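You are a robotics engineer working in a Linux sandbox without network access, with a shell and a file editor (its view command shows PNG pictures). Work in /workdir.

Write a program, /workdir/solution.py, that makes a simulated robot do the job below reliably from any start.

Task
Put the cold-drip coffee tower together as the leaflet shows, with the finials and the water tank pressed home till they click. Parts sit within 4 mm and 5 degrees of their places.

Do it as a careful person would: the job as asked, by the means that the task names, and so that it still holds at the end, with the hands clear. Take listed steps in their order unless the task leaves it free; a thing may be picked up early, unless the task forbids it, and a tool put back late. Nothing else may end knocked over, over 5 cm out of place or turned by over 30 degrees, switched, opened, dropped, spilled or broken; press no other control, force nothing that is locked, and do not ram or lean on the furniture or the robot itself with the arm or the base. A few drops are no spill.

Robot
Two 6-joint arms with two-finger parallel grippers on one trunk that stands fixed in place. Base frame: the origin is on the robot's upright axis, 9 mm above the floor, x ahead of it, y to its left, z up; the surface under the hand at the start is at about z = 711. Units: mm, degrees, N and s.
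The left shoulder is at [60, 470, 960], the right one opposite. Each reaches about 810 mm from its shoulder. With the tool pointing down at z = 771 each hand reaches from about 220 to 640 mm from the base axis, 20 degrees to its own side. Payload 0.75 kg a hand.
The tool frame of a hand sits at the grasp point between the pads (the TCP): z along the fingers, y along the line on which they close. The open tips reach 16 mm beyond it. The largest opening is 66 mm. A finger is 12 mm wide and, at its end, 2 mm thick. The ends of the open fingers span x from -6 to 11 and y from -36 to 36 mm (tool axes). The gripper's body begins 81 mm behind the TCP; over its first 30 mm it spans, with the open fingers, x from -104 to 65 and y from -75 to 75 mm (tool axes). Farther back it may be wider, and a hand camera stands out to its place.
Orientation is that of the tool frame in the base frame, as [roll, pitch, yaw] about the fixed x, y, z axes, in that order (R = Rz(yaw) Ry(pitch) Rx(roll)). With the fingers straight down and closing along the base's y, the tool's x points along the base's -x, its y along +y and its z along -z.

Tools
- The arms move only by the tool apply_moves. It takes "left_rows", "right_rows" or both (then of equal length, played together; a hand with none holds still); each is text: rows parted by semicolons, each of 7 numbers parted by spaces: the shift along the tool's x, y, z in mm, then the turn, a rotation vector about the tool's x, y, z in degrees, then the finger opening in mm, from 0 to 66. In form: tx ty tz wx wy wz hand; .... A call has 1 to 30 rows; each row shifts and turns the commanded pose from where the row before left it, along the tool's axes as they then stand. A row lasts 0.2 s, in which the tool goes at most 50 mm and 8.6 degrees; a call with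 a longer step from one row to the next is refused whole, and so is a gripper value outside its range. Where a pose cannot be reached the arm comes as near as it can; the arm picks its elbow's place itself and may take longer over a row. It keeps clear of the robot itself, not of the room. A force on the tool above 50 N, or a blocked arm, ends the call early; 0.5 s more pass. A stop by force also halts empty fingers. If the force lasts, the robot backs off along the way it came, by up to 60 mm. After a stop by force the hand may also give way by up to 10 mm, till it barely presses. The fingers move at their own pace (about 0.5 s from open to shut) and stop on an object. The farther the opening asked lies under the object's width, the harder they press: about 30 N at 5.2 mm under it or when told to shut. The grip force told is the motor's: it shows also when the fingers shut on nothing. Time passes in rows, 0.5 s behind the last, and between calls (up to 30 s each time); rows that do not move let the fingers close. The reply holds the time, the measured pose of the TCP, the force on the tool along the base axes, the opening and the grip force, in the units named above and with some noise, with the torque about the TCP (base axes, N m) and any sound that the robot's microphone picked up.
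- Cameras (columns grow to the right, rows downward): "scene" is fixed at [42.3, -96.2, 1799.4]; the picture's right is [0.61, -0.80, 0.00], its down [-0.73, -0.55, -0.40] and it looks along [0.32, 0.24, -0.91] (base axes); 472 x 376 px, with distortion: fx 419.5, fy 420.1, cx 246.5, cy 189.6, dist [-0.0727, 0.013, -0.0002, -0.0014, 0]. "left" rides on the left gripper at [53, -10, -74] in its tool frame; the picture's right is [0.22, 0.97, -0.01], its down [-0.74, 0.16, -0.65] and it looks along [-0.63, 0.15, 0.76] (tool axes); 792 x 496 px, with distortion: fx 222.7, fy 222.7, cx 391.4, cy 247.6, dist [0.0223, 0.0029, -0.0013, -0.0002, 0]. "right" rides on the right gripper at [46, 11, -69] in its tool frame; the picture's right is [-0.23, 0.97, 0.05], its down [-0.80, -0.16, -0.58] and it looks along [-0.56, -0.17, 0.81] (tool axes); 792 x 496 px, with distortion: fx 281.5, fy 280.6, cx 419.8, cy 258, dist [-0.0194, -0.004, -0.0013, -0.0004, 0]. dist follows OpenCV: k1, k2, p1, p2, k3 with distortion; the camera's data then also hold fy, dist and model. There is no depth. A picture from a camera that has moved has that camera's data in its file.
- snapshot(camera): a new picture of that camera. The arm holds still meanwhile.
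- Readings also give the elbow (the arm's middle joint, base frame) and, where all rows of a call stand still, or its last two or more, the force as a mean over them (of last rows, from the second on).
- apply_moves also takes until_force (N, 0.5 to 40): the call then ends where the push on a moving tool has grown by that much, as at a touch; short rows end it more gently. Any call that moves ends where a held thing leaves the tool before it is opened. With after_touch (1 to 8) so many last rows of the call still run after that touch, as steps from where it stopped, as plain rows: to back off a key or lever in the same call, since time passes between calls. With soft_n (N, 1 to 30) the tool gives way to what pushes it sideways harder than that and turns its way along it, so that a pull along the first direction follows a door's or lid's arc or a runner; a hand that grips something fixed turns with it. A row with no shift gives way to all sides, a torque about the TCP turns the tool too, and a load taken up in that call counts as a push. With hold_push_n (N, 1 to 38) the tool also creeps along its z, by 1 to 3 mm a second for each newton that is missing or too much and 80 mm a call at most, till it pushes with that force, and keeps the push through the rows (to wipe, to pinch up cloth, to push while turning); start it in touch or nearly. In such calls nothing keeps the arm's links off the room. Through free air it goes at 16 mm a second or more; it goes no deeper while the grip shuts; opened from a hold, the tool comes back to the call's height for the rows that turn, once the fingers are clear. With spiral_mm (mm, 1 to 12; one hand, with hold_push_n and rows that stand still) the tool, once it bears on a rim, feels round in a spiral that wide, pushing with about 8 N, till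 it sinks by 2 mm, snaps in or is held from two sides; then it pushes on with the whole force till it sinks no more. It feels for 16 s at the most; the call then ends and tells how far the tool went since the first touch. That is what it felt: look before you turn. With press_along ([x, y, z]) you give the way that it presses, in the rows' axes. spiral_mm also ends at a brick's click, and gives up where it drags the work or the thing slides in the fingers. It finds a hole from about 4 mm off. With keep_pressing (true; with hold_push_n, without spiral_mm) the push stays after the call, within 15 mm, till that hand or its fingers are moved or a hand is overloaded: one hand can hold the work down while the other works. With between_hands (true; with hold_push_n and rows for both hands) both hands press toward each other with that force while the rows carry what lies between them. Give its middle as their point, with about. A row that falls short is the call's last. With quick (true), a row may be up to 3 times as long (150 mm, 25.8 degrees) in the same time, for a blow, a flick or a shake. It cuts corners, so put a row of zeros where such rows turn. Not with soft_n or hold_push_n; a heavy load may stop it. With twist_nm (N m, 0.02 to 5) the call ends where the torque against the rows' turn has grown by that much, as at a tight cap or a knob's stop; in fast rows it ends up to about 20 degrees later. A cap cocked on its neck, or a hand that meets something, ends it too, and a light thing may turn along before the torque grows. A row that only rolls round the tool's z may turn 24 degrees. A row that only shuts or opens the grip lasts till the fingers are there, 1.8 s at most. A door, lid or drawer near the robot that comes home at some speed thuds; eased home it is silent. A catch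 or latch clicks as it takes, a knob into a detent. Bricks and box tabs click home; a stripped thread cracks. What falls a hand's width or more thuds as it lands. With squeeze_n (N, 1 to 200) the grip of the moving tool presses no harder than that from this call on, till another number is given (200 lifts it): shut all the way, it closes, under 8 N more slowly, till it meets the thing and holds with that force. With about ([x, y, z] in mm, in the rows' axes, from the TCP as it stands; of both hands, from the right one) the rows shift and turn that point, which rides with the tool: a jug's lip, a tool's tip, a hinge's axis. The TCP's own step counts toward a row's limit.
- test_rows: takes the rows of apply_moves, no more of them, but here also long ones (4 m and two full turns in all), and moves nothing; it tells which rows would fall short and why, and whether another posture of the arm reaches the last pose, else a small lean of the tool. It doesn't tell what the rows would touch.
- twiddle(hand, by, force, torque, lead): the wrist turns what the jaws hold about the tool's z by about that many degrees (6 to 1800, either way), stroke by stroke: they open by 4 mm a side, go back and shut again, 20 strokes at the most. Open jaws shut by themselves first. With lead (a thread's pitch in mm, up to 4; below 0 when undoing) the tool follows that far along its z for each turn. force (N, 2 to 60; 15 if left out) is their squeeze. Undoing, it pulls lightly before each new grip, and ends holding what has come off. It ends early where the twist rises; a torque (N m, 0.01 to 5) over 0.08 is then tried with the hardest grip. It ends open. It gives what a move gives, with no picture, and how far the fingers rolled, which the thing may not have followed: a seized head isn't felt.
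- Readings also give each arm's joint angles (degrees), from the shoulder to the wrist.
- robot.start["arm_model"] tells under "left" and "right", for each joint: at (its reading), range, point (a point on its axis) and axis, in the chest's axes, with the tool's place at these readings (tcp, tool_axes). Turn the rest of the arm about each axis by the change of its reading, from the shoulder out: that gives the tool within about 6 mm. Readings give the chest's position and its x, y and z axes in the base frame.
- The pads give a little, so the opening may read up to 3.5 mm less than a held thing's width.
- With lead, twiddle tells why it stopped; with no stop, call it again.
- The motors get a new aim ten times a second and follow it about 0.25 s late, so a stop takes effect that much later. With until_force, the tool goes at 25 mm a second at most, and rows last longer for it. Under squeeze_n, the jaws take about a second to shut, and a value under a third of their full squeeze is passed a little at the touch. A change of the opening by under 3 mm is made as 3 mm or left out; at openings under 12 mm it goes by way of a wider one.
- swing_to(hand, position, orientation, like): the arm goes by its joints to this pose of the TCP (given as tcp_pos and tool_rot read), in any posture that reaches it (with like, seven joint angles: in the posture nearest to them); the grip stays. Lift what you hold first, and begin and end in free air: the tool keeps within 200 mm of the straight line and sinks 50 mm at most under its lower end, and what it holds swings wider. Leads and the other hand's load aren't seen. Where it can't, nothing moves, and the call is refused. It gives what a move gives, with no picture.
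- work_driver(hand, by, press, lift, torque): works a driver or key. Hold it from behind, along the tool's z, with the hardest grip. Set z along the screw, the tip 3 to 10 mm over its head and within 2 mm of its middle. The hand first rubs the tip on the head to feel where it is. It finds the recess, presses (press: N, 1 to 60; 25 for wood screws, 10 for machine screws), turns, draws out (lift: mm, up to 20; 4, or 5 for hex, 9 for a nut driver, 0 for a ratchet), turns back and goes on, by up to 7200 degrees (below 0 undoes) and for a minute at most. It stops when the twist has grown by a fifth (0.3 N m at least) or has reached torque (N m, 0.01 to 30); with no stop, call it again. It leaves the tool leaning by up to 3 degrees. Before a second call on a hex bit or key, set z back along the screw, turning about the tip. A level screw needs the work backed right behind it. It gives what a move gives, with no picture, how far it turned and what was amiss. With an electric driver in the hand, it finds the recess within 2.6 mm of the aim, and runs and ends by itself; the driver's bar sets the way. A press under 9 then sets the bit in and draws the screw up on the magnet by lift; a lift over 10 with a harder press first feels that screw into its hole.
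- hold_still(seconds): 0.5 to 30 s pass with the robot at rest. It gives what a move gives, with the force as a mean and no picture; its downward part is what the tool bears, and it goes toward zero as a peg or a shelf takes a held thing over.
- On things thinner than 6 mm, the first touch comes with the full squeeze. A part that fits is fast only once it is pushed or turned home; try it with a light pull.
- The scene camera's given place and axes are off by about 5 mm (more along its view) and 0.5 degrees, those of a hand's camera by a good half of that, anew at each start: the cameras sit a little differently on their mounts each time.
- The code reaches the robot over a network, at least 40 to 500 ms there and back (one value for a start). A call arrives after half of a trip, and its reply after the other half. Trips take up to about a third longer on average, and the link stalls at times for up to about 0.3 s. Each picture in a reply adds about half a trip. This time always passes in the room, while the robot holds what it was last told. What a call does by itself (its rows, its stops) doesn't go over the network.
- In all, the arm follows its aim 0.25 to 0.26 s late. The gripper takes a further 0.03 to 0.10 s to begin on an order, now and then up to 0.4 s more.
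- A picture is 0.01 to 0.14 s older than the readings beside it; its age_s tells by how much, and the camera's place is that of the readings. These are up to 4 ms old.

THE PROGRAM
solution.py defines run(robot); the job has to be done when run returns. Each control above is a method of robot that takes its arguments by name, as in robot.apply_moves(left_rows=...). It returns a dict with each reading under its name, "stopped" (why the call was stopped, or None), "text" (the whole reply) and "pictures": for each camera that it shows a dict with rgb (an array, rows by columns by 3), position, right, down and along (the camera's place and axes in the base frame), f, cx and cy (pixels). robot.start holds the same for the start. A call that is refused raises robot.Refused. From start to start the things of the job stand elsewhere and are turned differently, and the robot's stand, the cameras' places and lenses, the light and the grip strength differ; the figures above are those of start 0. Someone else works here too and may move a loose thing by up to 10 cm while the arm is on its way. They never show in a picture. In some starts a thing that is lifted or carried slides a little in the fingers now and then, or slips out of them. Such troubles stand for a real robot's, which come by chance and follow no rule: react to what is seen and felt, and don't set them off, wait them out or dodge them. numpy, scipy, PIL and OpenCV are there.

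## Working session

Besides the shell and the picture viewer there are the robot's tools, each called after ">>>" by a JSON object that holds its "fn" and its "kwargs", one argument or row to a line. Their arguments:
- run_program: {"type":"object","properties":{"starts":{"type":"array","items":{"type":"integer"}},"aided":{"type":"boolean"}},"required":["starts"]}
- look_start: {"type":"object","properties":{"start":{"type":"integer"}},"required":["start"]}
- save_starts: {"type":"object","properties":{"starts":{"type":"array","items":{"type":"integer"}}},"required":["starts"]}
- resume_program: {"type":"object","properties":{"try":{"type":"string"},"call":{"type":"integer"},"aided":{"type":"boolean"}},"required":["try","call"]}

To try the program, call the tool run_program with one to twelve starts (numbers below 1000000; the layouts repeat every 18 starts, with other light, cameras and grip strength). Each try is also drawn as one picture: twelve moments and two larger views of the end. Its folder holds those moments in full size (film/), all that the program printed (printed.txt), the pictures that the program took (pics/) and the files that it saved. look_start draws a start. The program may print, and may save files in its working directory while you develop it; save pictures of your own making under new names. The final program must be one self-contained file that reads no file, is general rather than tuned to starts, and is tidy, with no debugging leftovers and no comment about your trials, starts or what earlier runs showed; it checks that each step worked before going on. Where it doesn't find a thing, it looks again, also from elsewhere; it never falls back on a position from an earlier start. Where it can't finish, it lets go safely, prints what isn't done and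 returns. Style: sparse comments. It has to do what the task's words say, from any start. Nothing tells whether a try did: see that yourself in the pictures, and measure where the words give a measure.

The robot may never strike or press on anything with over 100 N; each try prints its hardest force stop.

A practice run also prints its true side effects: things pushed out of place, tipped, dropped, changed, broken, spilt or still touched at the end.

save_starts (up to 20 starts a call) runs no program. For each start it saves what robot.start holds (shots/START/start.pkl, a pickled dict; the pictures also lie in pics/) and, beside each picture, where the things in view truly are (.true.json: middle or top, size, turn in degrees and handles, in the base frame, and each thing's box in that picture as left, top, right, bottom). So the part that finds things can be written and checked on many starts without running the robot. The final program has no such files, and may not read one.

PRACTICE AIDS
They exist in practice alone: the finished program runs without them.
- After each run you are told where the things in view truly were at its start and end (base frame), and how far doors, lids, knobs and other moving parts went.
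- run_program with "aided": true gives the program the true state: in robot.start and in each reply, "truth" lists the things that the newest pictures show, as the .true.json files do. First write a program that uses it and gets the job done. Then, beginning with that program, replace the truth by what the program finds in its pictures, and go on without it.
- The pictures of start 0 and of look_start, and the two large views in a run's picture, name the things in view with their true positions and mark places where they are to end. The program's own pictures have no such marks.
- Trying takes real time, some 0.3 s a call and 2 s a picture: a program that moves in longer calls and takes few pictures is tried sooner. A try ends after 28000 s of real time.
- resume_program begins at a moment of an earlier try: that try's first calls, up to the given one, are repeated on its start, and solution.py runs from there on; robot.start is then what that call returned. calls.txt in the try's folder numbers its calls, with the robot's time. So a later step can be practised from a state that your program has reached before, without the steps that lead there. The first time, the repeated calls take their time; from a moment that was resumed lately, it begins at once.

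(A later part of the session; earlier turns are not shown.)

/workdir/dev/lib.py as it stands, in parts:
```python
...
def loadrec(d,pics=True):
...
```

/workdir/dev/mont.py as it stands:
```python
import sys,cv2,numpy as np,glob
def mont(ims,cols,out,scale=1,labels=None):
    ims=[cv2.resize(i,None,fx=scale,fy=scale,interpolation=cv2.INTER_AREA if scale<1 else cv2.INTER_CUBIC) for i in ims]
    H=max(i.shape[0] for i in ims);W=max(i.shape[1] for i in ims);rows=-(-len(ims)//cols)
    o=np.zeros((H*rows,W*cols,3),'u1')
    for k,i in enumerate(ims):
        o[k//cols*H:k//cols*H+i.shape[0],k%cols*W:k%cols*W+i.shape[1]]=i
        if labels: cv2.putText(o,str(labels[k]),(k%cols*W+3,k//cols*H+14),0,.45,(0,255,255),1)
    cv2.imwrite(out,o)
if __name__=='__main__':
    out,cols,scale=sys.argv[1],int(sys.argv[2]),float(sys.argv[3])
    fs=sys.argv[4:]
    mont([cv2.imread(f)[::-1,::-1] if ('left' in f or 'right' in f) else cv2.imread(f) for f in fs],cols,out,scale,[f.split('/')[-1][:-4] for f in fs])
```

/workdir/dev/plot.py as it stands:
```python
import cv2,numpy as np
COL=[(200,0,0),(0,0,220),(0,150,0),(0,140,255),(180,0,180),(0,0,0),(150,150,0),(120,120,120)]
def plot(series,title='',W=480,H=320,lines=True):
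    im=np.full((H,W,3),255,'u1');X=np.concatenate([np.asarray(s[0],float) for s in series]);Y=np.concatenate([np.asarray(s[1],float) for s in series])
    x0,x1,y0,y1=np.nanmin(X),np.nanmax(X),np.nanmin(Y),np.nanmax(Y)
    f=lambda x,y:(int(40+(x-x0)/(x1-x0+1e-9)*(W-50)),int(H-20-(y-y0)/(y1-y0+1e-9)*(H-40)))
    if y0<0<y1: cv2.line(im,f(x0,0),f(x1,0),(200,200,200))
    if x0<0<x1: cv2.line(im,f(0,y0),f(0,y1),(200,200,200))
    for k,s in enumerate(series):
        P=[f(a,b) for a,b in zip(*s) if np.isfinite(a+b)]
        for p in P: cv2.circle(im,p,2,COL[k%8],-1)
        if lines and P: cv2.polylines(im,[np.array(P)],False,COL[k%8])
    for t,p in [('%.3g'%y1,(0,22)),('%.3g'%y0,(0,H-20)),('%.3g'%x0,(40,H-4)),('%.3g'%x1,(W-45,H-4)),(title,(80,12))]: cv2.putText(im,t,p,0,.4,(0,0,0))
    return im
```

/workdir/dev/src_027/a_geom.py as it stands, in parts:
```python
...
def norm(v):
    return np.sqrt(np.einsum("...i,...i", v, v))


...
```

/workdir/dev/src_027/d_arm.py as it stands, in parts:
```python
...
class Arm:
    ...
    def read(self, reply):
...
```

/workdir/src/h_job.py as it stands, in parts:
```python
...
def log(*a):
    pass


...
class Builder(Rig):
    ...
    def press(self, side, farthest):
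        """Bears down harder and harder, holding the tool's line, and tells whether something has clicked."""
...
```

```bash
cd /workdir; python3 dev/ev.py 028; grep -A22 "TAMP" runs/028_start53/log.txt | cut -c1-110 | head -75
```

```text
028_53 186 peck longx3 
028_54 851 LOST valve | 973 DROP | 975 LOST lid* 
028_55 192 peck longx2 | 675 peck valveS | 786 LOST finial 
028_56 281 peck long 
028_57 739 peck finial 
028_58 123 peck coasterx3 | 215 peck beaker | 498 LOST spreader | 562 peck spreaderx2 | 1160 DROP | 1162 LOST lid* 
028_59 423 LOST sieve | 531 peck spreader 
028_60 204 peck long | 642 LOST valve shelf* | 898 LOST valve* | 1024 LOST valve | 1041 false valve | 1143 T:no hand can bring valve to | 1143 LOST valvex2 | 1288 false valvex4 | 1438 T:valve is nowhere in sight 
671/869   TAMP left
676/881     glide [ 0.3  0.3 -0.3 -0.1  0.   0.1] [ 1.1 -0.2  2. ] 
677/882       inch [ 0.3 -0.1 -6.3] step 3.0 owed -0.4 [-0.1 -0.8  1.1] 
678/883       inch [ 0.4  0.3 -4. ] step 3.0 owed 0.7 [0.3 0.  2.7] 
679/884       inch [-0.9  1.  -3.8] step 2.2 owed 2.5 [ 0.3 -1.8  9. ] 
680/885       press [ 0.2 -0.3 -0.2 -0.1 -0.   0. ] [-0.4  0.2 12. ] 0.0  
681/886       press [-0.4  0.5 -0.9  0.1  0.  -0. ] [ 0.4 -0.9 13.6] 0.0  
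682/887       press [-0.7  2.  -1.4  0.3  0.2  0.3] [-1.5  2.2 21. ] 0.0  
683/889       press [-0.3  0.9 -1.4  0.1  0.2  0.3] [-2.   1.4 23.1] 0.0  
684/890       press [-0.2  1.  -1.4  0.2 -0.  -0.1] [-1.6  1.  24.7] 0.0  
685/891       press [-0.1  0.8 -1.6  0.1 -0.  -0.1] [-1.  -0.4 31.7] 0.0  
686/892       press [-0.1  0.4 -1.7 -0.  -0.  -0.2] [-0.2 -0.6 40. ] 0.0  
688/896     glide [-0.7 -0.2 -0.3  0.2  0.1 -0.2] [ 0.4 -0.1 -2.3] 
689/897   TAMP left
691/901     glide [ 0.3  0.7 -0.8  0.1  0.1  0.1] [-0.8  0.6  1. ] 
692/902       inch [ 0.6 -0.4 -6.3] step 3.0 owed 0.1 [-0.3  0.5  1.7] 
693/903       inch [-0.2  0.3 -3.9] step 3.0 owed 0.7 [0.3 0.5 1.6] 
694/905       inch [-0.9  2.  -3.7] step 2.2 owed 2.4 [ 1.3 -2.5 10.4] 
695/906       press [ 0.1  0.3 -0.2 -0.2 -0.2  0. ] [ 1.2 -2.1 14.8] 0.0  
696/907       press [-0.4  1.9 -0.9  0.3  0.1  0.1] [-1.2  1.7 13.6] 0.0  
697/908       press [-0.4  2.  -1.2  0.3  0.1  0.2] [-1.1  0.6 16.8] 0.0  
698/910       press [-0.5  2.  -1.3  0.3  0.   0.1] [-1.8  3.5 19.3] 0.0  
699/911       press [-0.7  2.  -1.4  0.4  0.1  0.1] [-3.7  6.8 23.7] 0.0  
700/912       press [-0.3  1.4 -1.4  0.2  0.1  0.1] [-2.4  4.2 28.3] 0.0  
701/913       press [-0.8  0.5 -1.4 -0.1  0.2 -0.2] [-1.8  6.1 31.3] 0.0  
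702/915       press [-0.5  0.9 -1.5  0.1  0.1 -0.1] [-2.8  7.6 36.1] 0.0  
703/916       press [-0.4  0.9 -1.8  0.1  0.1 -0.1] [-3.4  6.6 39.1] 0.0  
705/919     glide [ 0.6  0.5 -1.2  0.1 -0.2  0. ] [ 0.1 -0.8 -2.3] 
706/921 saved 14
706/921 FINIAL right lean 10 up cost 3.6 skew 0
711/921   obs finial 0.99 tower 1.00 
711/921    near
712/930     glide [-0.2  0.1 -0.2 -0.1  0.1 -0.2] [-3.1 -0.7  1.2] 
713/930   obs finial 1.06 tower 1.00 
713/930    near
714/931       inch [  0.3   0.1 -13.5] step 6.0 owed 0.1 [-3.4 -0.7  1.5] 
--
746/965   TAMP right
750/975     glide [-0.7  0.7  0.1  0.   0.  -0. ] [0.4 1.2 1.9] 
751/976       inch [ 0.5 -0.  -7. ] step 3.0 owed -0.1 [0.3 0.7 1.9] 
752/977       inch [ 0.5 -0.1 -3.7] step 3.0 owed -0.3 [-0.6  1.5  2. ] 
753/978       inch [-1.1 -0.5 -3.5] step 2.2 owed 2.0 [-1.2  0.3  5. ] 
754/980       press [ 0.7  0.5  0.3  0.2 -0.   0.1] [ 0.1  2.6 11.2] 0.0  
755/981       press [ 0.3 -0.9 -0.7 -0.2  0.1  0. ] [-0.1  2.1 14.4] 0.0  
756/982       press [ 0.4 -1.1 -0.8 -0.2  0.   0. ] [ 0.8  2.3 19.1] 0.0  
757/983       press [ 0.7 -0.8 -0.9  0.  -0.  -0.2] [ 0.4  2.4 24.2] 0.0  
758/985       press [ 0.9 -1.  -0.7 -0.2 -0.4  0. ] [ 1.3  1.6 29. ] 0.0  
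759/986       press [ 0.8 -1.  -0.8 -0.2 -0.3  0. ] [ 0.4  1.2 34.2] 0.0  
760/987       press [ 0.2 -1.4 -1.2 -0.4 -0.1  0.2] [ 1.3  2.1 39.9] 0.0  
762/990     glide [-0.1 -0.   0.4 -0.  -0.  -0.2] [-0.2  0.  -3.4] 
763/992   TAMP right
765/996     glide [-0.7  0.5 -1.7 -0.1  0.1 -0.1] [0.7 1.1 2.2] 
766/997       inch [ 0.6  0.2 -6. ] step 3.0 owed 0.7 [-0.1  0.4  2. ] 
767/998       inch [-0.1 -0.3 -3.6] step 3.0 owed 1.1 [-0.5  0.2  3. ] 
768/999       inch [-0.6 -0.5 -3.5] step 2.2 owed 2.9 [-2.   0.2  5.9] 
769/1001       press [ 0.2  0.7 -1.   0.3 -0.1  0.2] [ 0.3  2.7 15.3] 0.0  
770/1002       press [-0.3  0.1 -1.1  0.1 -0.   0.1] [ 0.   1.8 16.4] 0.0  
771/1003       press [ 0.4 -1.1 -0.9 -0.1 -0.2  0.2] [ 0.6  3.  20.8] 0.0  
772/1004       press [ 0.3 -1.4 -0.9 -0.2 -0.2  0.2] [-0.6  0.6 23.3] 0.0  
773/1006       press [-1.  -2.1 -1.3 -0.5  0.2 -0.1] [-2.5 -2.7 26.8] 0.0  
774/1007       press [-1.1 -1.9 -1.3 -0.3  0.3 -0.1] [-1.1  1.1 29.1] 0.0  
775/1008       press [ 0.4 -0.7 -1.3  0.2  0.1 -0.1] [-0.3  0.2 33.3] 0.0  
776/1009       press [ 0.3 -1.2 -1.3  0.1  0.2 -0.1] [-2.5 -3.6 35.6] 0.0  
777/1011       press [ 0.2 -1.3 -1.4  0.1  0.2 -0.1] [-2.1 -2.1 38.8] 0.0  
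779/1014     glide [ 0.5 -0.5 -0.8 -0.  -0.  -0.1] [ 0.1 -0.8 -2.6] 
780/1015 saved 15
780/1015 FINIAL right lean 10 up cost 3.1 skew 0
784/1015   obs finial 0.95 tower 1.00 
784/1015    near
785/1022     glide [-1.3 -1.   0.3  0.1  0.1 -0.1] [-0.5  0.3  1.3] 
786/1022   obs finial 1.19 tower 1.00 
786/1022    near
787/1024       inch [ -0.6   0.7 -14.3] step 6.0 owed 0.4 [-3.7 -0.6  1.4] 
--
820/1059   TAMP right
```

```bash
cd /workdir; export OMP_NUM_THREADS=1 OPENBLAS_NUM_THREADS=1; for s in 53 54 55 56 57 58 59 60; do echo == $s; grep -E "^[0-9/]+ (FINIAL|TANK|LID|VALVE [lr])|TAMP|snap| end |  at " runs/028_start$s/log.txt | sed -n '/FINIAL/,$p' | awk '{ if ($2=="press") print $1,"SNAP",$(NF-3); else if ($2=="end"||$2=="at") {gsub(/ +/," ");print} else print $1,$2,$3,$5,$6}' | tr '\n' '|' | sed 's/\/[0-9]*//g' | cut -c1-900; echo; done; cat > /tmp/t.py <<'EOF'
exec(open('/workdir/dev/lib.py').read())
R=loadrec('runs/028_start53',False)
for n in (669,670,711,784):
    for t in R[n][2].get('truth',[]):
        if 'finial' in t['name']: print(n,t)
EOF
python3 /tmp/t.py | cut -c1-300 | head
```

```text
== 53
627 FINIAL right 10 cost|665 at 0 [ 0.6 1.6 1.7 1. -1.1 0.3]|671 end [-0. 0.3 1.5 0.9 -1.5 -0. ]|671 TAMP left  |689 TAMP left  |706 FINIAL right 10 up|740 at 0 [ 1.4 1. 0.7 0. -0.4 -0.3]|746 end [-0.1 -0.7 0.6 0.3 0.3 0. ]|746 TAMP right  |763 TAMP right  |780 FINIAL right 10 up|814 at 0 [ 0.7 1. 1.3 0.3 0.6 -0.3]|820 end [ 0.2 0.1 1.1 -0.5 -0.1 0. ]|820 TAMP right  |834 SNAP 34.3]|837 VALVE left 30 cost|874 at 0 [ 0.4 -0.7 0.2 -0.3 0. -0.2]|881 end [ 0.5 -0.6 0.1 -0. -0.3 0. ]|881 TANK left 50 cost|917 at 0 [ 0.3 -2.2 2.2 -0.8 0.1 0.3]|923 end [ 0.1 -1.1 1.5 -0.3 -0.4 -0. ]|923 LID right 20 cost|954 at 0 [ 0.1 0.2 -0.3 -0. -0.1 -0.6]|959 SNAP 26.3]|965 end [ 0.1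 -0.1 -2.4 0.3 -0.1 0. ]|

== 54
671 FINIAL right 50 cost|710 at 0 [ 0.1 0.2 3.4 0.8 -0.5 -0.2]|713 SNAP 12.7]|719 end [ 0.8 0.5 -0.2 0.5 -1.5 -0. ]|719 FINIAL right 10 cost|744 at 0 [-0.3 0.3 -0.7 0.6 0.1 -0.1]|747 FINIAL left 10 cost|784 at 0 [ 1.4 -0.6 -0.2 -0.6 -0.5 0.3]|790 end [ 0.3 -0.4 0.1 -1.5 -0.4 0. ]|790 FINIAL right 50 cost|835 at 0 [ 0.5 -0.3 1.5 0.5 0.1 -0.5]|839 SNAP 13.1]|845 end [-0.3 -0.3 0.2 -0.6 0. -0. ]|845 VALVE left 10 cost|851 LOST valve 627.4 736.8]|861 VALVE left 40 cost|893 at 0 [ 0.2 0.3 0.3 0.8 -0.4 0.3]|900 end [-0. -0.4 0.1 0.1 -0.2 -0. ]|900 TANK left 80 cost|945 at 0 [ 0.7 -0.9 2.6 -0.6 -0.6 0.2]|950 SNAP 20.1]|957 end [ 0.5 -0.2 1.4 0.7 -0.2 0. ]|957 LID right 10 cost|975 LOST lid 414.7 -301.8|987 LID right 10 cost|1010 at 0 [ 0.4 -0.6 -0.1 -0.2 -0.1 0.3]|1013 LID left 20 cost|1046 at 0 [-0.9 0.2 0.6 0.3 0.2 0.1]|1053 end [-1.1 0. -2.5 -0.2 0.2 -0. ]|

== 55
682 FINIAL right 30 cost|716 at 0 [ 1.2 1. 0.6 -0.1 0.7 -0.4]|722 end [0.5 0.5 0.6 0.5 0.1 0. ]|722 FINIAL right 30 cost|763 at 0 [0. 1.9 1.6 1.2 0.3 0.1]|769 end [ 0.4 0.3 1.2 1. 0.1 -0. ]|769 TAMP left  |779 SNAP 15.7]|782 FINIAL right 20 cost|786 LOST finial 644.5 -351.9|798 FINIAL right 20 cost|839 at 0 [ 1.6 1.1 0. 1.2 -0.4 0.1]|845 end [-0. 0.3 0.2 1.6 -1.8 0. ]|845 VALVE left 20 cost|879 at 0 [-0.3 0.6 0.1 0.4 0.3 -0.4]|886 end [-0.2 0.2 0. 0.1 -0.1 -0. ]|886 TANK left 80 cost|922 at 0 [ 0.2 -0.1 1.7 0.3 -0.8 -0.4]|928 end [-0.4 -0.3 1.3 -0.2 -0. 0. ]|928 LID right 30 cost|960 at 0 [-0.2 -0.8 -0.4 0.1 0.2 -0.3]|967 SNAP 20.1]|973 end [ 0.5 0.5 -2.9 0.2 -0.2 0. ]|

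== 56
635 FINIAL right 10 cost|670 at 0 [ 0.1 1. 0.3 0.6 -0.2 0.2]|676 end [ 0.3 -0.3 0.1 1.5 -0.3 0. ]|676 FINIAL right 10 cost|713 at 0 [-0.5 -0.6 0.6 0.6 -0.8 0.1]|717 SNAP 10.1]|723 end [ 0.2 0.3 0.2 -0.4 -1.5 -0. ]|723 FINIAL right 10 cost|759 at 0 [ 0.4 0.6 1.2 0.7 -0.4 0.2]|764 SNAP 18.7]|770 end [ 0.3 0.1 0.2 -0.1 -1.5 0. ]|770 VALVE left 40 cost|801 at 0 [ 0.5 -0.9 0.2 -0.3 -0.1 -0.4]|808 end [ 0.3 0.4 0. 0.3 -0.5 0. ]|808 TANK left 60 cost|842 at 0 [ 1.1 -0.4 0.8 -0.1 0. -0. ]|845 SNAP 18.5]|851 end [ 1.5 -0.7 -0.5 -0.2 -1.1 -0. ]|851 LID right 20 cost|880 at 0 [ 0.5 -0.3 0.1 -0. 0.2 -0.1]|887 end [ 1. -0.2 -0.5 -0.1 -0.1 -0. ]|

== 57
620 FINIAL left 30 cost|654 at 0 [ 0.8 -2. 2.6 0.1 0.2 -0.2]|660 end [ 0.1 -0.6 1.7 -0.6 -0.5 0. ]|660 TAMP right  |678 TAMP right  |695 FINIAL right 30 cost|723 at 0 [-0. 1.8 16. 0.1 -0.1 0.3]|739 at 1 [-0.1 1.2 1.5 1.3 -1. 0.3]|745 end [ 0.6 0.2 1.2 1.2 -0.9 0. ]|745 TAMP left  |757 SNAP 17.3]|760 FINIAL right 20 up|794 at 0 [ 0.4 1. 2.8 0.3 -0.5 -0.3]|800 end [ 0.2 -0.5 0.5 1.1 0.7 0. ]|800 TAMP right  |823 TAMP right  |840 VALVE left 50 cost|874 at 0 [-0.6 -0. 0.5 -0.3 0.7 -0. ]|881 end [-0.1 -0. 0.3 0.2 -0.2 0. ]|881 TANK left 60 cost|917 at 0 [ 1.4 -0.7 2. -0. -1. -0.6]|923 end [-0.1 -0.3 0.9 0.5 0. -0. ]|923 LID right 30 cost|951 at 0 [-0. -0.5 0.7 -0.5 0.2 -0.2]|959 SNAP 28.9]|965 end [ 0.5 0.2 -3.2 0.6 0.1 -0. ]|

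== 58
749 FINIAL right 10 up|774 at 0 [-0.2 0.5 -0.4 0.1 -0.3 0.4]|777 FINIAL left 10 cost|822 at 0 [ 0.4 -0.1 0.7 -1.2 -1.1 0.3]|838 end [-0.3 -0.1 0.9 -0.8 -0.6 0. ]|838 TAMP left  |855 TAMP left  |871 FINIAL right 40 cost|909 at 0 [ 0.2 -0. 1.5 1.6 -0.3 0.2]|925 end [-0.1 0.8 1.1 2.2 -0.6 -0. ]|925 TAMP left  |944 TAMP left  |959 SNAP 40.1]|962 FINIAL right 40 up|999 at 0 [ 0.5 0.9 1.4 0.9 -0.5 -0.8]|1015 end [-0.9 0.8 -0.3 3.1 1.4 0. ]|1015 TAMP left  |1033 TAMP left  |1047 SNAP 21.3]|1050 VALVE left 20 cost|1087 at 0 [ 0.9 -0. 0.8 0.3 -0.5 0.2]|1094 end [ 0.7 -0.1 0.2 0.1 -0.3 0. ]|1094 TANK left 90 cost|1134 at 0 [ 1. -0.5 2.8 -1.1 -1.1 0.1]|1139 SNAP 19.9]|1145 end [ 1.3 1.8 1.9 1.4 -1.7 -0. ]|1145 LID right 50 cost|1162 LOST lid 635.5 -220.1|1176 LID right 50 cost|1207 at 0 [ 0. 0.3 -0.5 -0.1 0.2 0.1]|1214 end [ 0.2 0.5 -2.6 0. 0. -0. ]|

== 59
702 FINIAL right 30 cost|729 at 0 [ 0.3 -0. 0.7 -0.6 -0.4 0. ]|732 FINIAL left 10 cost|770 at 0 [ 1.6 -0.3 1.5 -0.3 -0.4 0.3]|776 end [ 0.7 -0.3 1.1 -0.9 0.1 0. ]|776 TAMP left  |795 TAMP left  |812 FINIAL right 10 up|836 at 0 [ 0. 0.2 -0.5 -0.2 -0.5 -0.2]|839 FINIAL left 10 cost|892 at 0 [ 0.4 0.1 1.2 -1.7 -2.4 -0.1]|898 end [-0.1 0.1 1.1 -0.1 -1.2 -0. ]|898 TAMP left  |916 SNAP 28.7]|919 FINIAL right 40 cost|955 at 0 [ 0.7 2.4 1.8 1. 0.1 -0.2]|961 end [ 0.1 -0.1 0.7 1.3 -0.7 -0. ]|961 TAMP left  |980 SNAP 34.9]|983 VALVE left 10 cost|1018 at 0 [ 0.4 -0.5 0.5 -0.1 0. 0. ]|1025 end [ 0.7 0.7 0. 0.8 -0.7 -0. ]|1025 TANK left 50 cost|1068 at 0 [ 0.5 -0.4 1.8 -0.2 0.1 -0.7]|1075 end [ 0.7 -1.1 1. -0.4 -0.2 0. ]|1075 LID right 20 cost|1100 at 0 [-0.7 -0.4 0.5 0. -0.1 0.2]|1103 LID left 20 cost|1135 at 0 [ 0.1 -0.6 0.4 0.3 0.3 -0.1]|1143 SNAP 27.7]|1149 end [-0.3 0. 0. -0.5 0.2 0. ]|

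== 60
707 FINIAL right 10 up|731 at 0 [ 0.5 -0.2 0.4 -0.1 0.2 0. ]|734 FINIAL left 10 cost|771 at 0 [-0. -0. 1.8 -0.8 -0.2 0. ]|777 SNAP 22.2]|783 end [ 0.3 -0.1 0.5 -1.2 -0.8 -0. ]|783 FINIAL right 30 cost|817 at 0 [ 0.1 0.7 0.4 -0.7 -0.4 0.6]|825 SNAP 32.5]|831 end [ 0.1 0.3 0.1 0.5 -0. 0. ]|831 FINIAL right 30 cost|866 at 0 [2. 1. 2. 0.7 0. 0.2]|874 SNAP 33.4]|880 end [ 0.1 0.4 0.8 1.3 -1. -0. ]|880 VALVE left 30 cost|898 LOST valve 249.9 230.4|1019 VALVE right 140 cost|1024 LOST valve 198. -381.8|1143 LOST valve 550.5 733.|1260 VALVE right 140 cost|1265 LOST valve 197.5 -385.5|
```

```bash
cd /workdir; export OMP_NUM_THREADS=1 OPENBLAS_NUM_THREADS=1; cat > /tmp/t.py <<'EOF'
exec(open('/workdir/dev/lib.py').read())
R=loadrec('runs/028_start58',False)
print(R[830][2].keys());print(R[830][2]['text'])
k=0
for n in range(815,1060):
    for t in R[n][2].get('truth',[]):
        if 'finial' in t['name'] and t['centre'][2]>900 and k<12: print(n,{a:b for a,b in t.items() if a not in('name','box')});k+=1
EOF
python3 /tmp/t.py | cut -c1-260; sed -n '/^999\//,/^1050\//p' runs/028_start58/log.txt | cut -c1-110 | grep -v "obs\|searched"
```

```text
dict_keys(['stopped', 'text', 'time_s', 'left_tcp_pos', 'left_tool_rot', 'left_force', 'left_torque', 'left_grip_width', 'left_grip_force', 'left_joint angles', 'left_elbow', 'right_tcp_pos', 'right_tool_rot', 'right_force', 'right_torque', 'right_grip_width',
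time_s: 1023.1
left_tcp_pos: [439.7, 160.6, 983.0]
left_tool_rot: [179.7, 2.9, 108.1]
left_force: [-0.6, 1.5, 27.4]
left_torque: [0.11, -0.13, 0.02]
left_grip_width: 16.0
left_grip_force: 33.4
left_joint angles: [38.6, 25.2, 0.0, 69.3, 1.3, 83.0, -33.4]
left_elbow: [202.0, 357.1, 1206.0]
right_tcp_pos: [379.6, 34.7, 1056.0]
right_tool_rot: [-171.5, 52.3, -110.5]
right_force: [-1.2, -4.1, -0.4]
right_torque: [-0.09, 0.04, 0.03]
right_grip_width: 66.0
right_grip_force: 0.1
right_joint angles: [57.2, 16.7, 0.0, 83.6, 2.7, 27.1, -10.0]
right_elbow: [137.9, -350.0, 1230.0]
left joints allow a turn about the tool's z of: [140.0, -200.0]
chest position: [-0.1, -0.3, 959.9]
chest axes: [[1.0, 0.0, 0.0004], [0.0, 1.0, 0.0001], [-0.0004, -0.0001, 1.0]]
886 {'centre': [297.0, 17.0, 1063.0], 'size': [18.0, 18.0, 18.0], 'yaw': -3.0, 'tilt': 1, 'foot_top_z': [1054.0, 1073.0]}
887 {'centre': [335.0, 118.0, 1022.0], 'size': [18.0, 18.0, 18.0], 'yaw': -3.0, 'tilt': 1, 'foot_top_z': [1013.0, 1032.0]}
888 {'centre': [335.0, 119.0, 1022.0], 'size': [18.0, 18.0, 18.0], 'yaw': -3.0, 'tilt': 1, 'foot_top_z': [1013.0, 1032.0]}
889 {'centre': [335.0, 119.0, 1022.0], 'size': [18.0, 18.0, 18.0], 'yaw': -3.0, 'tilt': 1, 'foot_top_z': [1013.0, 1032.0]}
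890 {'centre': [335.0, 119.0, 1022.0], 'size': [18.0, 18.0, 18.0], 'yaw': -3.0, 'tilt': 1, 'foot_top_z': [1013.0, 1032.0]}
966 {'centre': [337.0, 122.0, 977.0], 'size': [18.0, 18.0, 18.0], 'yaw': 4.0, 'tilt': 0, 'foot_top_z': [968.0, 986.0]}
967 {'centre': [337.0, 122.0, 977.0], 'size': [18.0, 18.0, 18.0], 'yaw': 4.0, 'tilt': 0, 'foot_top_z': [968.0, 986.0]}
968 {'centre': [337.0, 122.0, 977.0], 'size': [18.0, 18.0, 18.0], 'yaw': 4.0, 'tilt': 0, 'foot_top_z': [968.0, 986.0]}
969 {'centre': [337.0, 122.0, 977.0], 'size': [18.0, 18.0, 18.0], 'yaw': 4.0, 'tilt': 0, 'foot_top_z': [968.0, 986.0]}
970 {'centre': [337.0, 122.0, 977.0], 'size': [18.0, 18.0, 18.0], 'yaw': 4.0, 'tilt': 0, 'foot_top_z': [968.0, 986.0]}
971 {'centre': [337.0, 122.0, 977.0], 'size': [18.0, 18.0, 18.0], 'yaw': 4.0, 'tilt': 0, 'foot_top_z': [968.0, 986.0]}
972 {'centre': [337.0, 122.0, 977.0], 'size': [18.0, 18.0, 18.0], 'yaw': 4.0, 'tilt': 0, 'foot_top_z': [968.0, 986.0]}
999/1233   at 0 [ 0.5  0.9  1.4  0.9 -0.5 -0.8]
1000/1234       press [-0.9 -0.3 -0.3  0.2  0.1  0.3] [0.4 0.7 5.9] 17.2  
1001/1235       press [-0.5 -0.6 -0.3  0.1  0.1  0.1] [ 3.6  4.3 11.9] 17.2  
1002/1236       press [-1.4 -1.2 -0.3 -0.3  0.2  0.2] [-2.4 -2.6 10.3] 17.2  
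1003/1237       press [-0.9 -1.  -0.5 -0.2  0.2 -0.1] [ 2.6  1.3 15.4] 17.2  
1004/1238       press [-1.  -0.7 -0.9  0.   0.2 -0. ] [-1.2 -0.8 20.5] 17.2  
1005/1240       press [-0.9 -0.9 -1.9 -0.2  0.4 -0.2] [-2.3 -1.8 19.9] 17.2  
1006/1241       press [-1.3 -1.1 -4.7 -0.4  0.4  0.1] [-0.4 -0.3 22.8] 17.2  
1007/1242       press [-1.  -1.  -6.3 -0.6  0.3  0.2] [-1.1 -2.6 25.2] 16.8  
1008/1243       press [-0.1  0.3 -6.6  0.   0.  -0.1] [ 0.7  0.9 34.8] 16.8  
1009/1244       press [-0.2  0.3 -6.8  0.1  0.1  0. ] [ 1.1 -0.6 38.7] 16.8  
1012/1249     glide [ 0.1  0.5  0.4  0.1 -0.2  0.2] [-0.4  0.4 -2.9] 
1015/1249   end [-0.9  0.8 -0.3  3.1  1.4  0. ]
1015/1249   TAMP left
1020/1262     glide [-0.7 -0.2  0.1  0.1 -0.1  0.1] [ 1.1 -1.3  1.9] 
1021/1263       inch [ 0.2  0.6 -8.5] step 3.0 owed 1.4 [ 1.  -0.9  1.9] 
1022/1264       inch [-0.7 -1.1 -4.5] step 3.0 owed -0.0 [ 4.5 -5.5  2.1] 
1023/1265       inch [-1.1 -0.1 -3.8] step 2.3 owed 1.6 [ 1.7 -1.4  5.3] 
1024/1266       press [ 0.4 -0.4 -0.2 -0.2 -0.1  0. ] [ 2.9 -1.9 12.9] 0.0  
1025/1267       press [ 0.1 -0.1 -0.4  0.  -0.   0. ] [ 0.   0.3 14. ] 0.0  
1026/1268       press [-0.4  1.1 -1.2  0.3  0.2  0.2] [-2.2  3.5 19.7] 0.0  
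1027/1270       press [-0.1  0.7 -1.2  0.1  0.1  0.3] [ 2.6 -2.3 27.4] 0.0  
1028/1271       press [ 0.   0.3 -1.4  0.1 -0.1  0.1] [ 4.6 -2.9 32.4] 0.0  
1029/1272       press [-0.3 -0.  -1.5 -0.1 -0.1 -0.2] [ 3.5 -2.5 37.1] 0.0  
1030/1273       press [-0.5  0.8 -1.5  0.1 -0.1 -0.1] [ 5.9 -5.  44. ] 0.0  
1032/1276     glide [-0.1 -0.1 -2.7 -0.4 -0.1 -0.2] [-4.9  4.5 -2.5] 
1033/1278   TAMP left
1035/1282     glide [ 0.2  1.5 -0.1  0.3  0.3 -0.1] [ 4.8 -5.3  1.5] 
1036/1283       inch [-0.9  1.  -7.6] step 3.0 owed 0.7 [-0.4  0.   2.1] 
1037/1284       inch [-0.2  0.4 -5.6] step 3.0 owed 1.5 [ 1.9 -2.4  0.5] 
1038/1285       inch [-0.4  0.7 -4.1] step 2.8 owed 2.4 [ 5.1 -6.1  1.9] 
1039/1286       inch [-0.   0.2 -4.1] step 2.2 owed 3.9 [ 5.  -5.   2.5] 
1040/1287       inch [ 0.6  0.7 -4. ] step 2.2 owed 4.8 [ 5.  -4.3  4.4] 
1041/1288       press [ 0.   0.2 -0.  -0.  -0.1  0. ] [ 2.3 -2.3  3.5] 0.0  
1042/1289       press [-1.4  1.8 -0.2  0.1  0.1  0. ] [ 3.9 -3.7 10.6] 0.0  
1043/1290       press [-2.1  1.5 -0.3 -0.   0.2  0. ] [ 1.   0.2 12.7] 0.0  
1044/1291       press [-1.7  2.3 -0.4  0.2  0.1  0. ] [ 0.2  0.6 17.1] 0.0  
1045/1292       press [-1.   1.9 -0.6  0.4  0.3 -0. ] [-3.7  3.9 14.4] 0.0  
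1046/1294       press [-1.1  1.8 -0.7  0.4  0.3 -0. ] [-2.9  3.4 18.8] 0.0  
1047/1295       press [ 0.3  0.2 -1.8  0.1  0.   0. ] [-1.9  3.  21.3] 0.0 heard: snap 
1049/1298     glide [-1.8  0.5 -3.6  0.  -0.  -0.2] [-3.3  4.8 -2.4] 
1050/1299 saved 16
```

```bash
cd /workdir; export OMP_NUM_THREADS=1 OPENBLAS_NUM_THREADS=1; cat > /tmp/t.py <<'EOF'
exec(open('/workdir/dev/lib.py').read())
import re
for s in (53,55,57,58,59,60):
    R=loadrec('runs/028_start%d'%s,False)
    L={int(m[1]):m[2] for m in re.finditer(r'(\d+)/\d+ +(press.*)',open('runs/028_start%d/log.txt'%s).read())}
    print(s,len(L),set(sum((list(R[n][2]['pictures']) for n in L),[])))
    for n in L:
        side=[k for k in R[n][1] if 'rows' in k][0][:-5];p=np.array(R[n][2][side+'_tcp_pos'])
        for t in R[n][2].get('truth',[]):
            if 'finial' in t['name'] and norm(t['centre']-p)<45: print(n,t['centre'],t['tilt'],t['foot_top_z'],R[n][2][side+'_force'],R[n][2][side+'_grip_width'],'snap' in L[n])
EOF
python3 /tmp/t.py | cut -c1-200 | head -70
```

```text
53 42 set()
55 9 set()
57 47 set()
58 80 set()
1000 [419.0, 52.0, 978.0] 1 [968.0, 987.0] [0.4, 0.7, 5.9] 17.2 False
1001 [420.0, 51.0, 978.0] 1 [968.0, 987.0] [3.6, 4.3, 11.9] 17.2 False
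1002 [419.0, 51.0, 978.0] 1 [968.0, 987.0] [-2.4, -2.6, 10.3] 17.2 False
1003 [419.0, 51.0, 978.0] 1 [968.0, 987.0] [2.6, 1.3, 15.4] 17.2 False
1004 [419.0, 51.0, 978.0] 1 [968.0, 987.0] [-1.2, -0.8, 20.5] 17.2 False
1005 [419.0, 51.0, 978.0] 0 [968.0, 987.0] [-2.3, -1.8, 19.9] 17.2 False
1006 [419.0, 51.0, 978.0] 0 [968.0, 987.0] [-0.4, -0.3, 22.8] 17.2 False
1007 [419.0, 51.0, 978.0] 0 [968.0, 987.0] [-1.1, -2.6, 25.2] 16.8 False
1008 [420.0, 52.0, 978.0] 1 [968.0, 987.0] [0.7, 0.9, 34.8] 16.8 False
1009 [420.0, 52.0, 978.0] 0 [968.0, 987.0] [1.1, -0.6, 38.7] 16.8 False
1024 [420.0, 50.0, 978.0] 0 [969.0, 987.0] [2.9, -1.9, 12.9] 0.0 False
1025 [420.0, 50.0, 978.0] 1 [968.0, 987.0] [0.0, 0.3, 14.0] 0.0 False
1026 [419.0, 51.0, 978.0] 6 [967.0, 988.0] [-2.2, 3.5, 19.7] 0.0 False
1027 [420.0, 50.0, 977.0] 6 [967.0, 988.0] [2.6, -2.3, 27.4] 0.0 False
1028 [420.0, 50.0, 977.0] 6 [967.0, 988.0] [4.6, -2.9, 32.4] 0.0 False
1029 [419.0, 49.0, 977.0] 6 [967.0, 987.0] [3.5, -2.5, 37.1] 0.0 False
1030 [419.0, 50.0, 977.0] 6 [967.0, 987.0] [5.9, -5.0, 44.0] 0.0 False
1041 [419.0, 51.0, 978.0] 2 [968.0, 988.0] [2.3, -2.3, 3.5] 0.0 False
1042 [418.0, 52.0, 978.0] 6 [968.0, 989.0] [3.9, -3.7, 10.6] 0.0 False
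1043 [417.0, 52.0, 978.0] 6 [968.0, 989.0] [1.0, 0.2, 12.7] 0.0 False
1044 [418.0, 53.0, 978.0] 6 [968.0, 989.0] [0.2, 0.6, 17.1] 0.0 False
1045 [418.0, 52.0, 978.0] 6 [968.0, 989.0] [-3.7, 3.9, 14.4] 0.0 False
1046 [418.0, 52.0, 978.0] 6 [968.0, 989.0] [-2.9, 3.4, 18.8] 0.0 False
1047 [419.0, 51.0, 977.0] 2 [967.0, 986.0] [-1.9, 3.0, 21.3] 0.0 True
59 44 set()
60 22 set()
```

```bash
cd /workdir; export OMP_NUM_THREADS=1 OPENBLAS_NUM_THREADS=1; sed -n '/^880\//,/^1030\//p' runs/028_start60/log.txt | cut -c1-130 | grep -v "searched\|inch"; cat > /tmp/t.py <<'EOF'
exec(open('/workdir/dev/lib.py').read())
R=loadrec('runs/028_start60',False);last=None
for n in range(880,len(R)):
    if n<902: print(n,R[n][0],R[n][2].get('left_tcp_pos'),R[n][2].get('left_grip_width'),[l for l in R[n][2].get('text','').splitlines() if 'heard' in l or 'stop' in l])
    for t in R[n][2].get('truth',[]):
        if 'drip valve' in t['name'] and t['centre']!=last: print('   ',n,t['centre'],t['tilt']);last=t['centre']
EOF
python3 /tmp/t.py | cut -c1-200 | head -50
```

```text
880/1202   obs finial 1.12 tower 1.01 
880/1202   end [ 0.1  0.4  0.8  1.3 -1.  -0. ]
880/1202 saved 16
880/1202 VALVE left lean 30  cost 2.4 skew 0
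886/1202   obs valve 1.16 tower 1.00 
886/1202    near
887/1218     glide [ 0.1  0.8 -0.   0.3 -0.4  0.1] [-2.7  2.8  2. ] 
888/1218   obs valve 1.12 tower 1.00 
888/1218    near
895/1227   grip 36.1 of 35.8 [-1.3  0.1 -0.2 -0.5 -0.3  0.3]
896/1229     glide [ 0.8  0.6  0.4  0.1 -0.2 -0.2] [-0.6  0.3 -5.2] 
897/1229   obs valve 1.14 tower 1.00 
897/1229   in hand [-1.2  0.1 -0.3 -0.5 -0.2  0.3]
898/1232   WIDTH 0.0
898/1232   LOST valve [ 249.9  230.4 1112.5] left heard: thud heard: snapheard: pop
906/1232    near
922/1232    near
922/1232    near
922/1232    near
1012/1232    near
1019/1232   examined valve 90:40/0.86 90:33/0.86 90:32/0.85 90:32/0.77 90:30/0.81 87:21/0.66 90:12/0.51 166:8/0.46
1019/1232   found valve [ 198.  -381.8   18.1] [-1.  -0.2  0. ]
1019/1232 VALVE right lean 140  cost 24.6 skew 0
1024/1232   obs valve 0.11 tower 1.00 BAD
1024/1232   LOST valve [ 198.  -381.8  736.1] None heard: thud heard: snapheard: pop
1025/1448     glide [ 1.8  1.   1.1  0.4 -0.4  0.2] [ 3.   0.4 -2.8] 
1025/1448    near
1035/1448    near
1035/1448    near
1041/1448   examined valve 90:9/0.52 0:8/0.48 90:8/0.46 81:6/0.46 82:4/0.41 79:4/0.41 78:3/0.40 82:3/0.39
1041/1448   false valve [ 195.5 -338.9   17.9] [-1.  -0.2  0. ]
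1041/1448    near
1135/1448    near
1135/1448    near
1135/1448    near
1135/1448    near
1143/1448   examined valve 60:27/1.60 50:22/1.52 90:21/1.36 90:21/1.35 55:20/1.56 51:19/1.47 58:18/1.26 60:16/0.98
1143/1448   found valve [180.3 550.5  15. ] [ 0.1 -0.9  0.5]
1143/1448   TROUBLE no hand can bring the valve to its place
1143/1448   LOST valve [180.3 550.5 733. ] None heard: thud heard: snapheard: pop
1143/1448    near
1151/1448    near
1151/1448    near
1151/1448    near
1252/1448    near
1252/1448    near
1260/1448   examined valve 90:36/0.81 90:35/0.81 87:35/0.87 87:33/0.86 87:32/0.83 91:28/0.79 90:26/0.72 90:23/0.78
1260/1448   found valve [ 197.5 -385.5   17.8] [-1.  -0.2  0. ]
1260/1448 VALVE right lean 140  cost 24.7 skew 0
1265/1448   obs valve 0.14 tower 1.00 BAD
1265/1448   LOST valve [ 197.5 -385.5  735.9] None heard: thud heard: snapheard: pop
1266/1876     glide [ 2.   0.7  0.8  0.2 -0.5  0.2] [ 3.2  0.9 -2.6] 
1266/1876    near
1276/1876    near
1276/1876    near
1288/1876   examined valve 90:14/0.43 0:9/0.42 90:8/0.39 180:7/0.40 77:7/0.41 60:7/0.39 155:6/0.39 83:3/0.36
1288/1876   false valve [ 165.6 -134.3   17.9] [0.8 0.6 0. ]
1288/1876    near long rack 0.27/33
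1384/1876    near
1384/1876    near
1384/1876    near
1384/1876    near
1393/1876   examined valve 43:8/1.45 76:7/1.42 43:6/1.27 67:6/1.26 90:5/1.02 67:5/1.15 171:5/1.25 79:5/1.07
1393/1876   false valve [ 184.1 -414.4   14.8] [-0.2 -0.6  0.7]
1393/1876    near
1400/1876   examined valve 65:3/1.13 0:2/1.29 0:2/1.21 60:1/1.43 90:1/1.41 90:1/1.00 60:1/1.00 90:1/0.51
1400/1876   false valve [ 215.4 -502.8   10.9] [0.9 0.1 0.4]
1400/1876    near
1406/1876   examined valve 90:2/1.04 90:2/1.10 90:-0/0.00 0:-0/0.00 0:-0/0.00 90:-0/0.00 90:-0/0.00 90:-0/0.00
1406/1876   false valve [ 207.7 -474.6   17.9] [ 1.  -0.1  0. ]
1416/1876    near
1438/1876    near
1438/1876    near
1438/1876    near
1438/1876 TROUBLE the valve is nowhere in sight
880 snapshot None None []
    880 [223.0, 205.0, 744.0] 0
881 apply_moves [427.3, 121.4, 1084.5] 66.1 []
882 swing_to [427.9, 119.7, 1086.2] 66.1 []
883 swing_to [228.0, 204.8, 1031.6] 66.1 []
884 swing_to [225.0, 203.9, 801.9] 66.1 []
885 hold_still [224.9, 203.9, 801.0] 66.1 []
886 snapshot None None []
887 apply_moves [225.8, 205.9, 790.1] 47.9 []
888 snapshot None None []
889 apply_moves [225.8, 205.3, 784.8] 47.9 []
890 apply_moves [226.2, 205.0, 777.9] 47.9 []
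891 apply_moves [224.5, 205.3, 772.0] 47.9 []
892 apply_moves [225.8, 205.1, 768.6] 47.9 []
893 apply_moves [226.0, 205.1, 767.0] 47.9 []
894 apply_moves [226.4, 204.9, 765.1] 47.9 []
895 apply_moves [226.4, 205.1, 765.0] 36.1 []
    895 [223.0, 206.0, 744.0] 0
896 apply_moves [227.6, 205.7, 800.4] 36.1 []
    896 [224.0, 206.0, 779.0] 0
897 snapshot None None []
898 swing_to [248.5, 237.2, 1138.7] 0.0 ['heard: thud', 'stopped (left hand): the held thing left the tool; the commanded pose is now the measured one']
    898 [204.0, 450.0, 736.0] 90
899 apply_moves [248.6, 237.0, 1138.5] 12.0 []
    899 [177.0, 564.0, 736.0] 90
900 apply_moves [248.5, 236.9, 1138.6] 65.8 []
901 swing_to [278.6, 257.5, 866.6] 65.8 []
```

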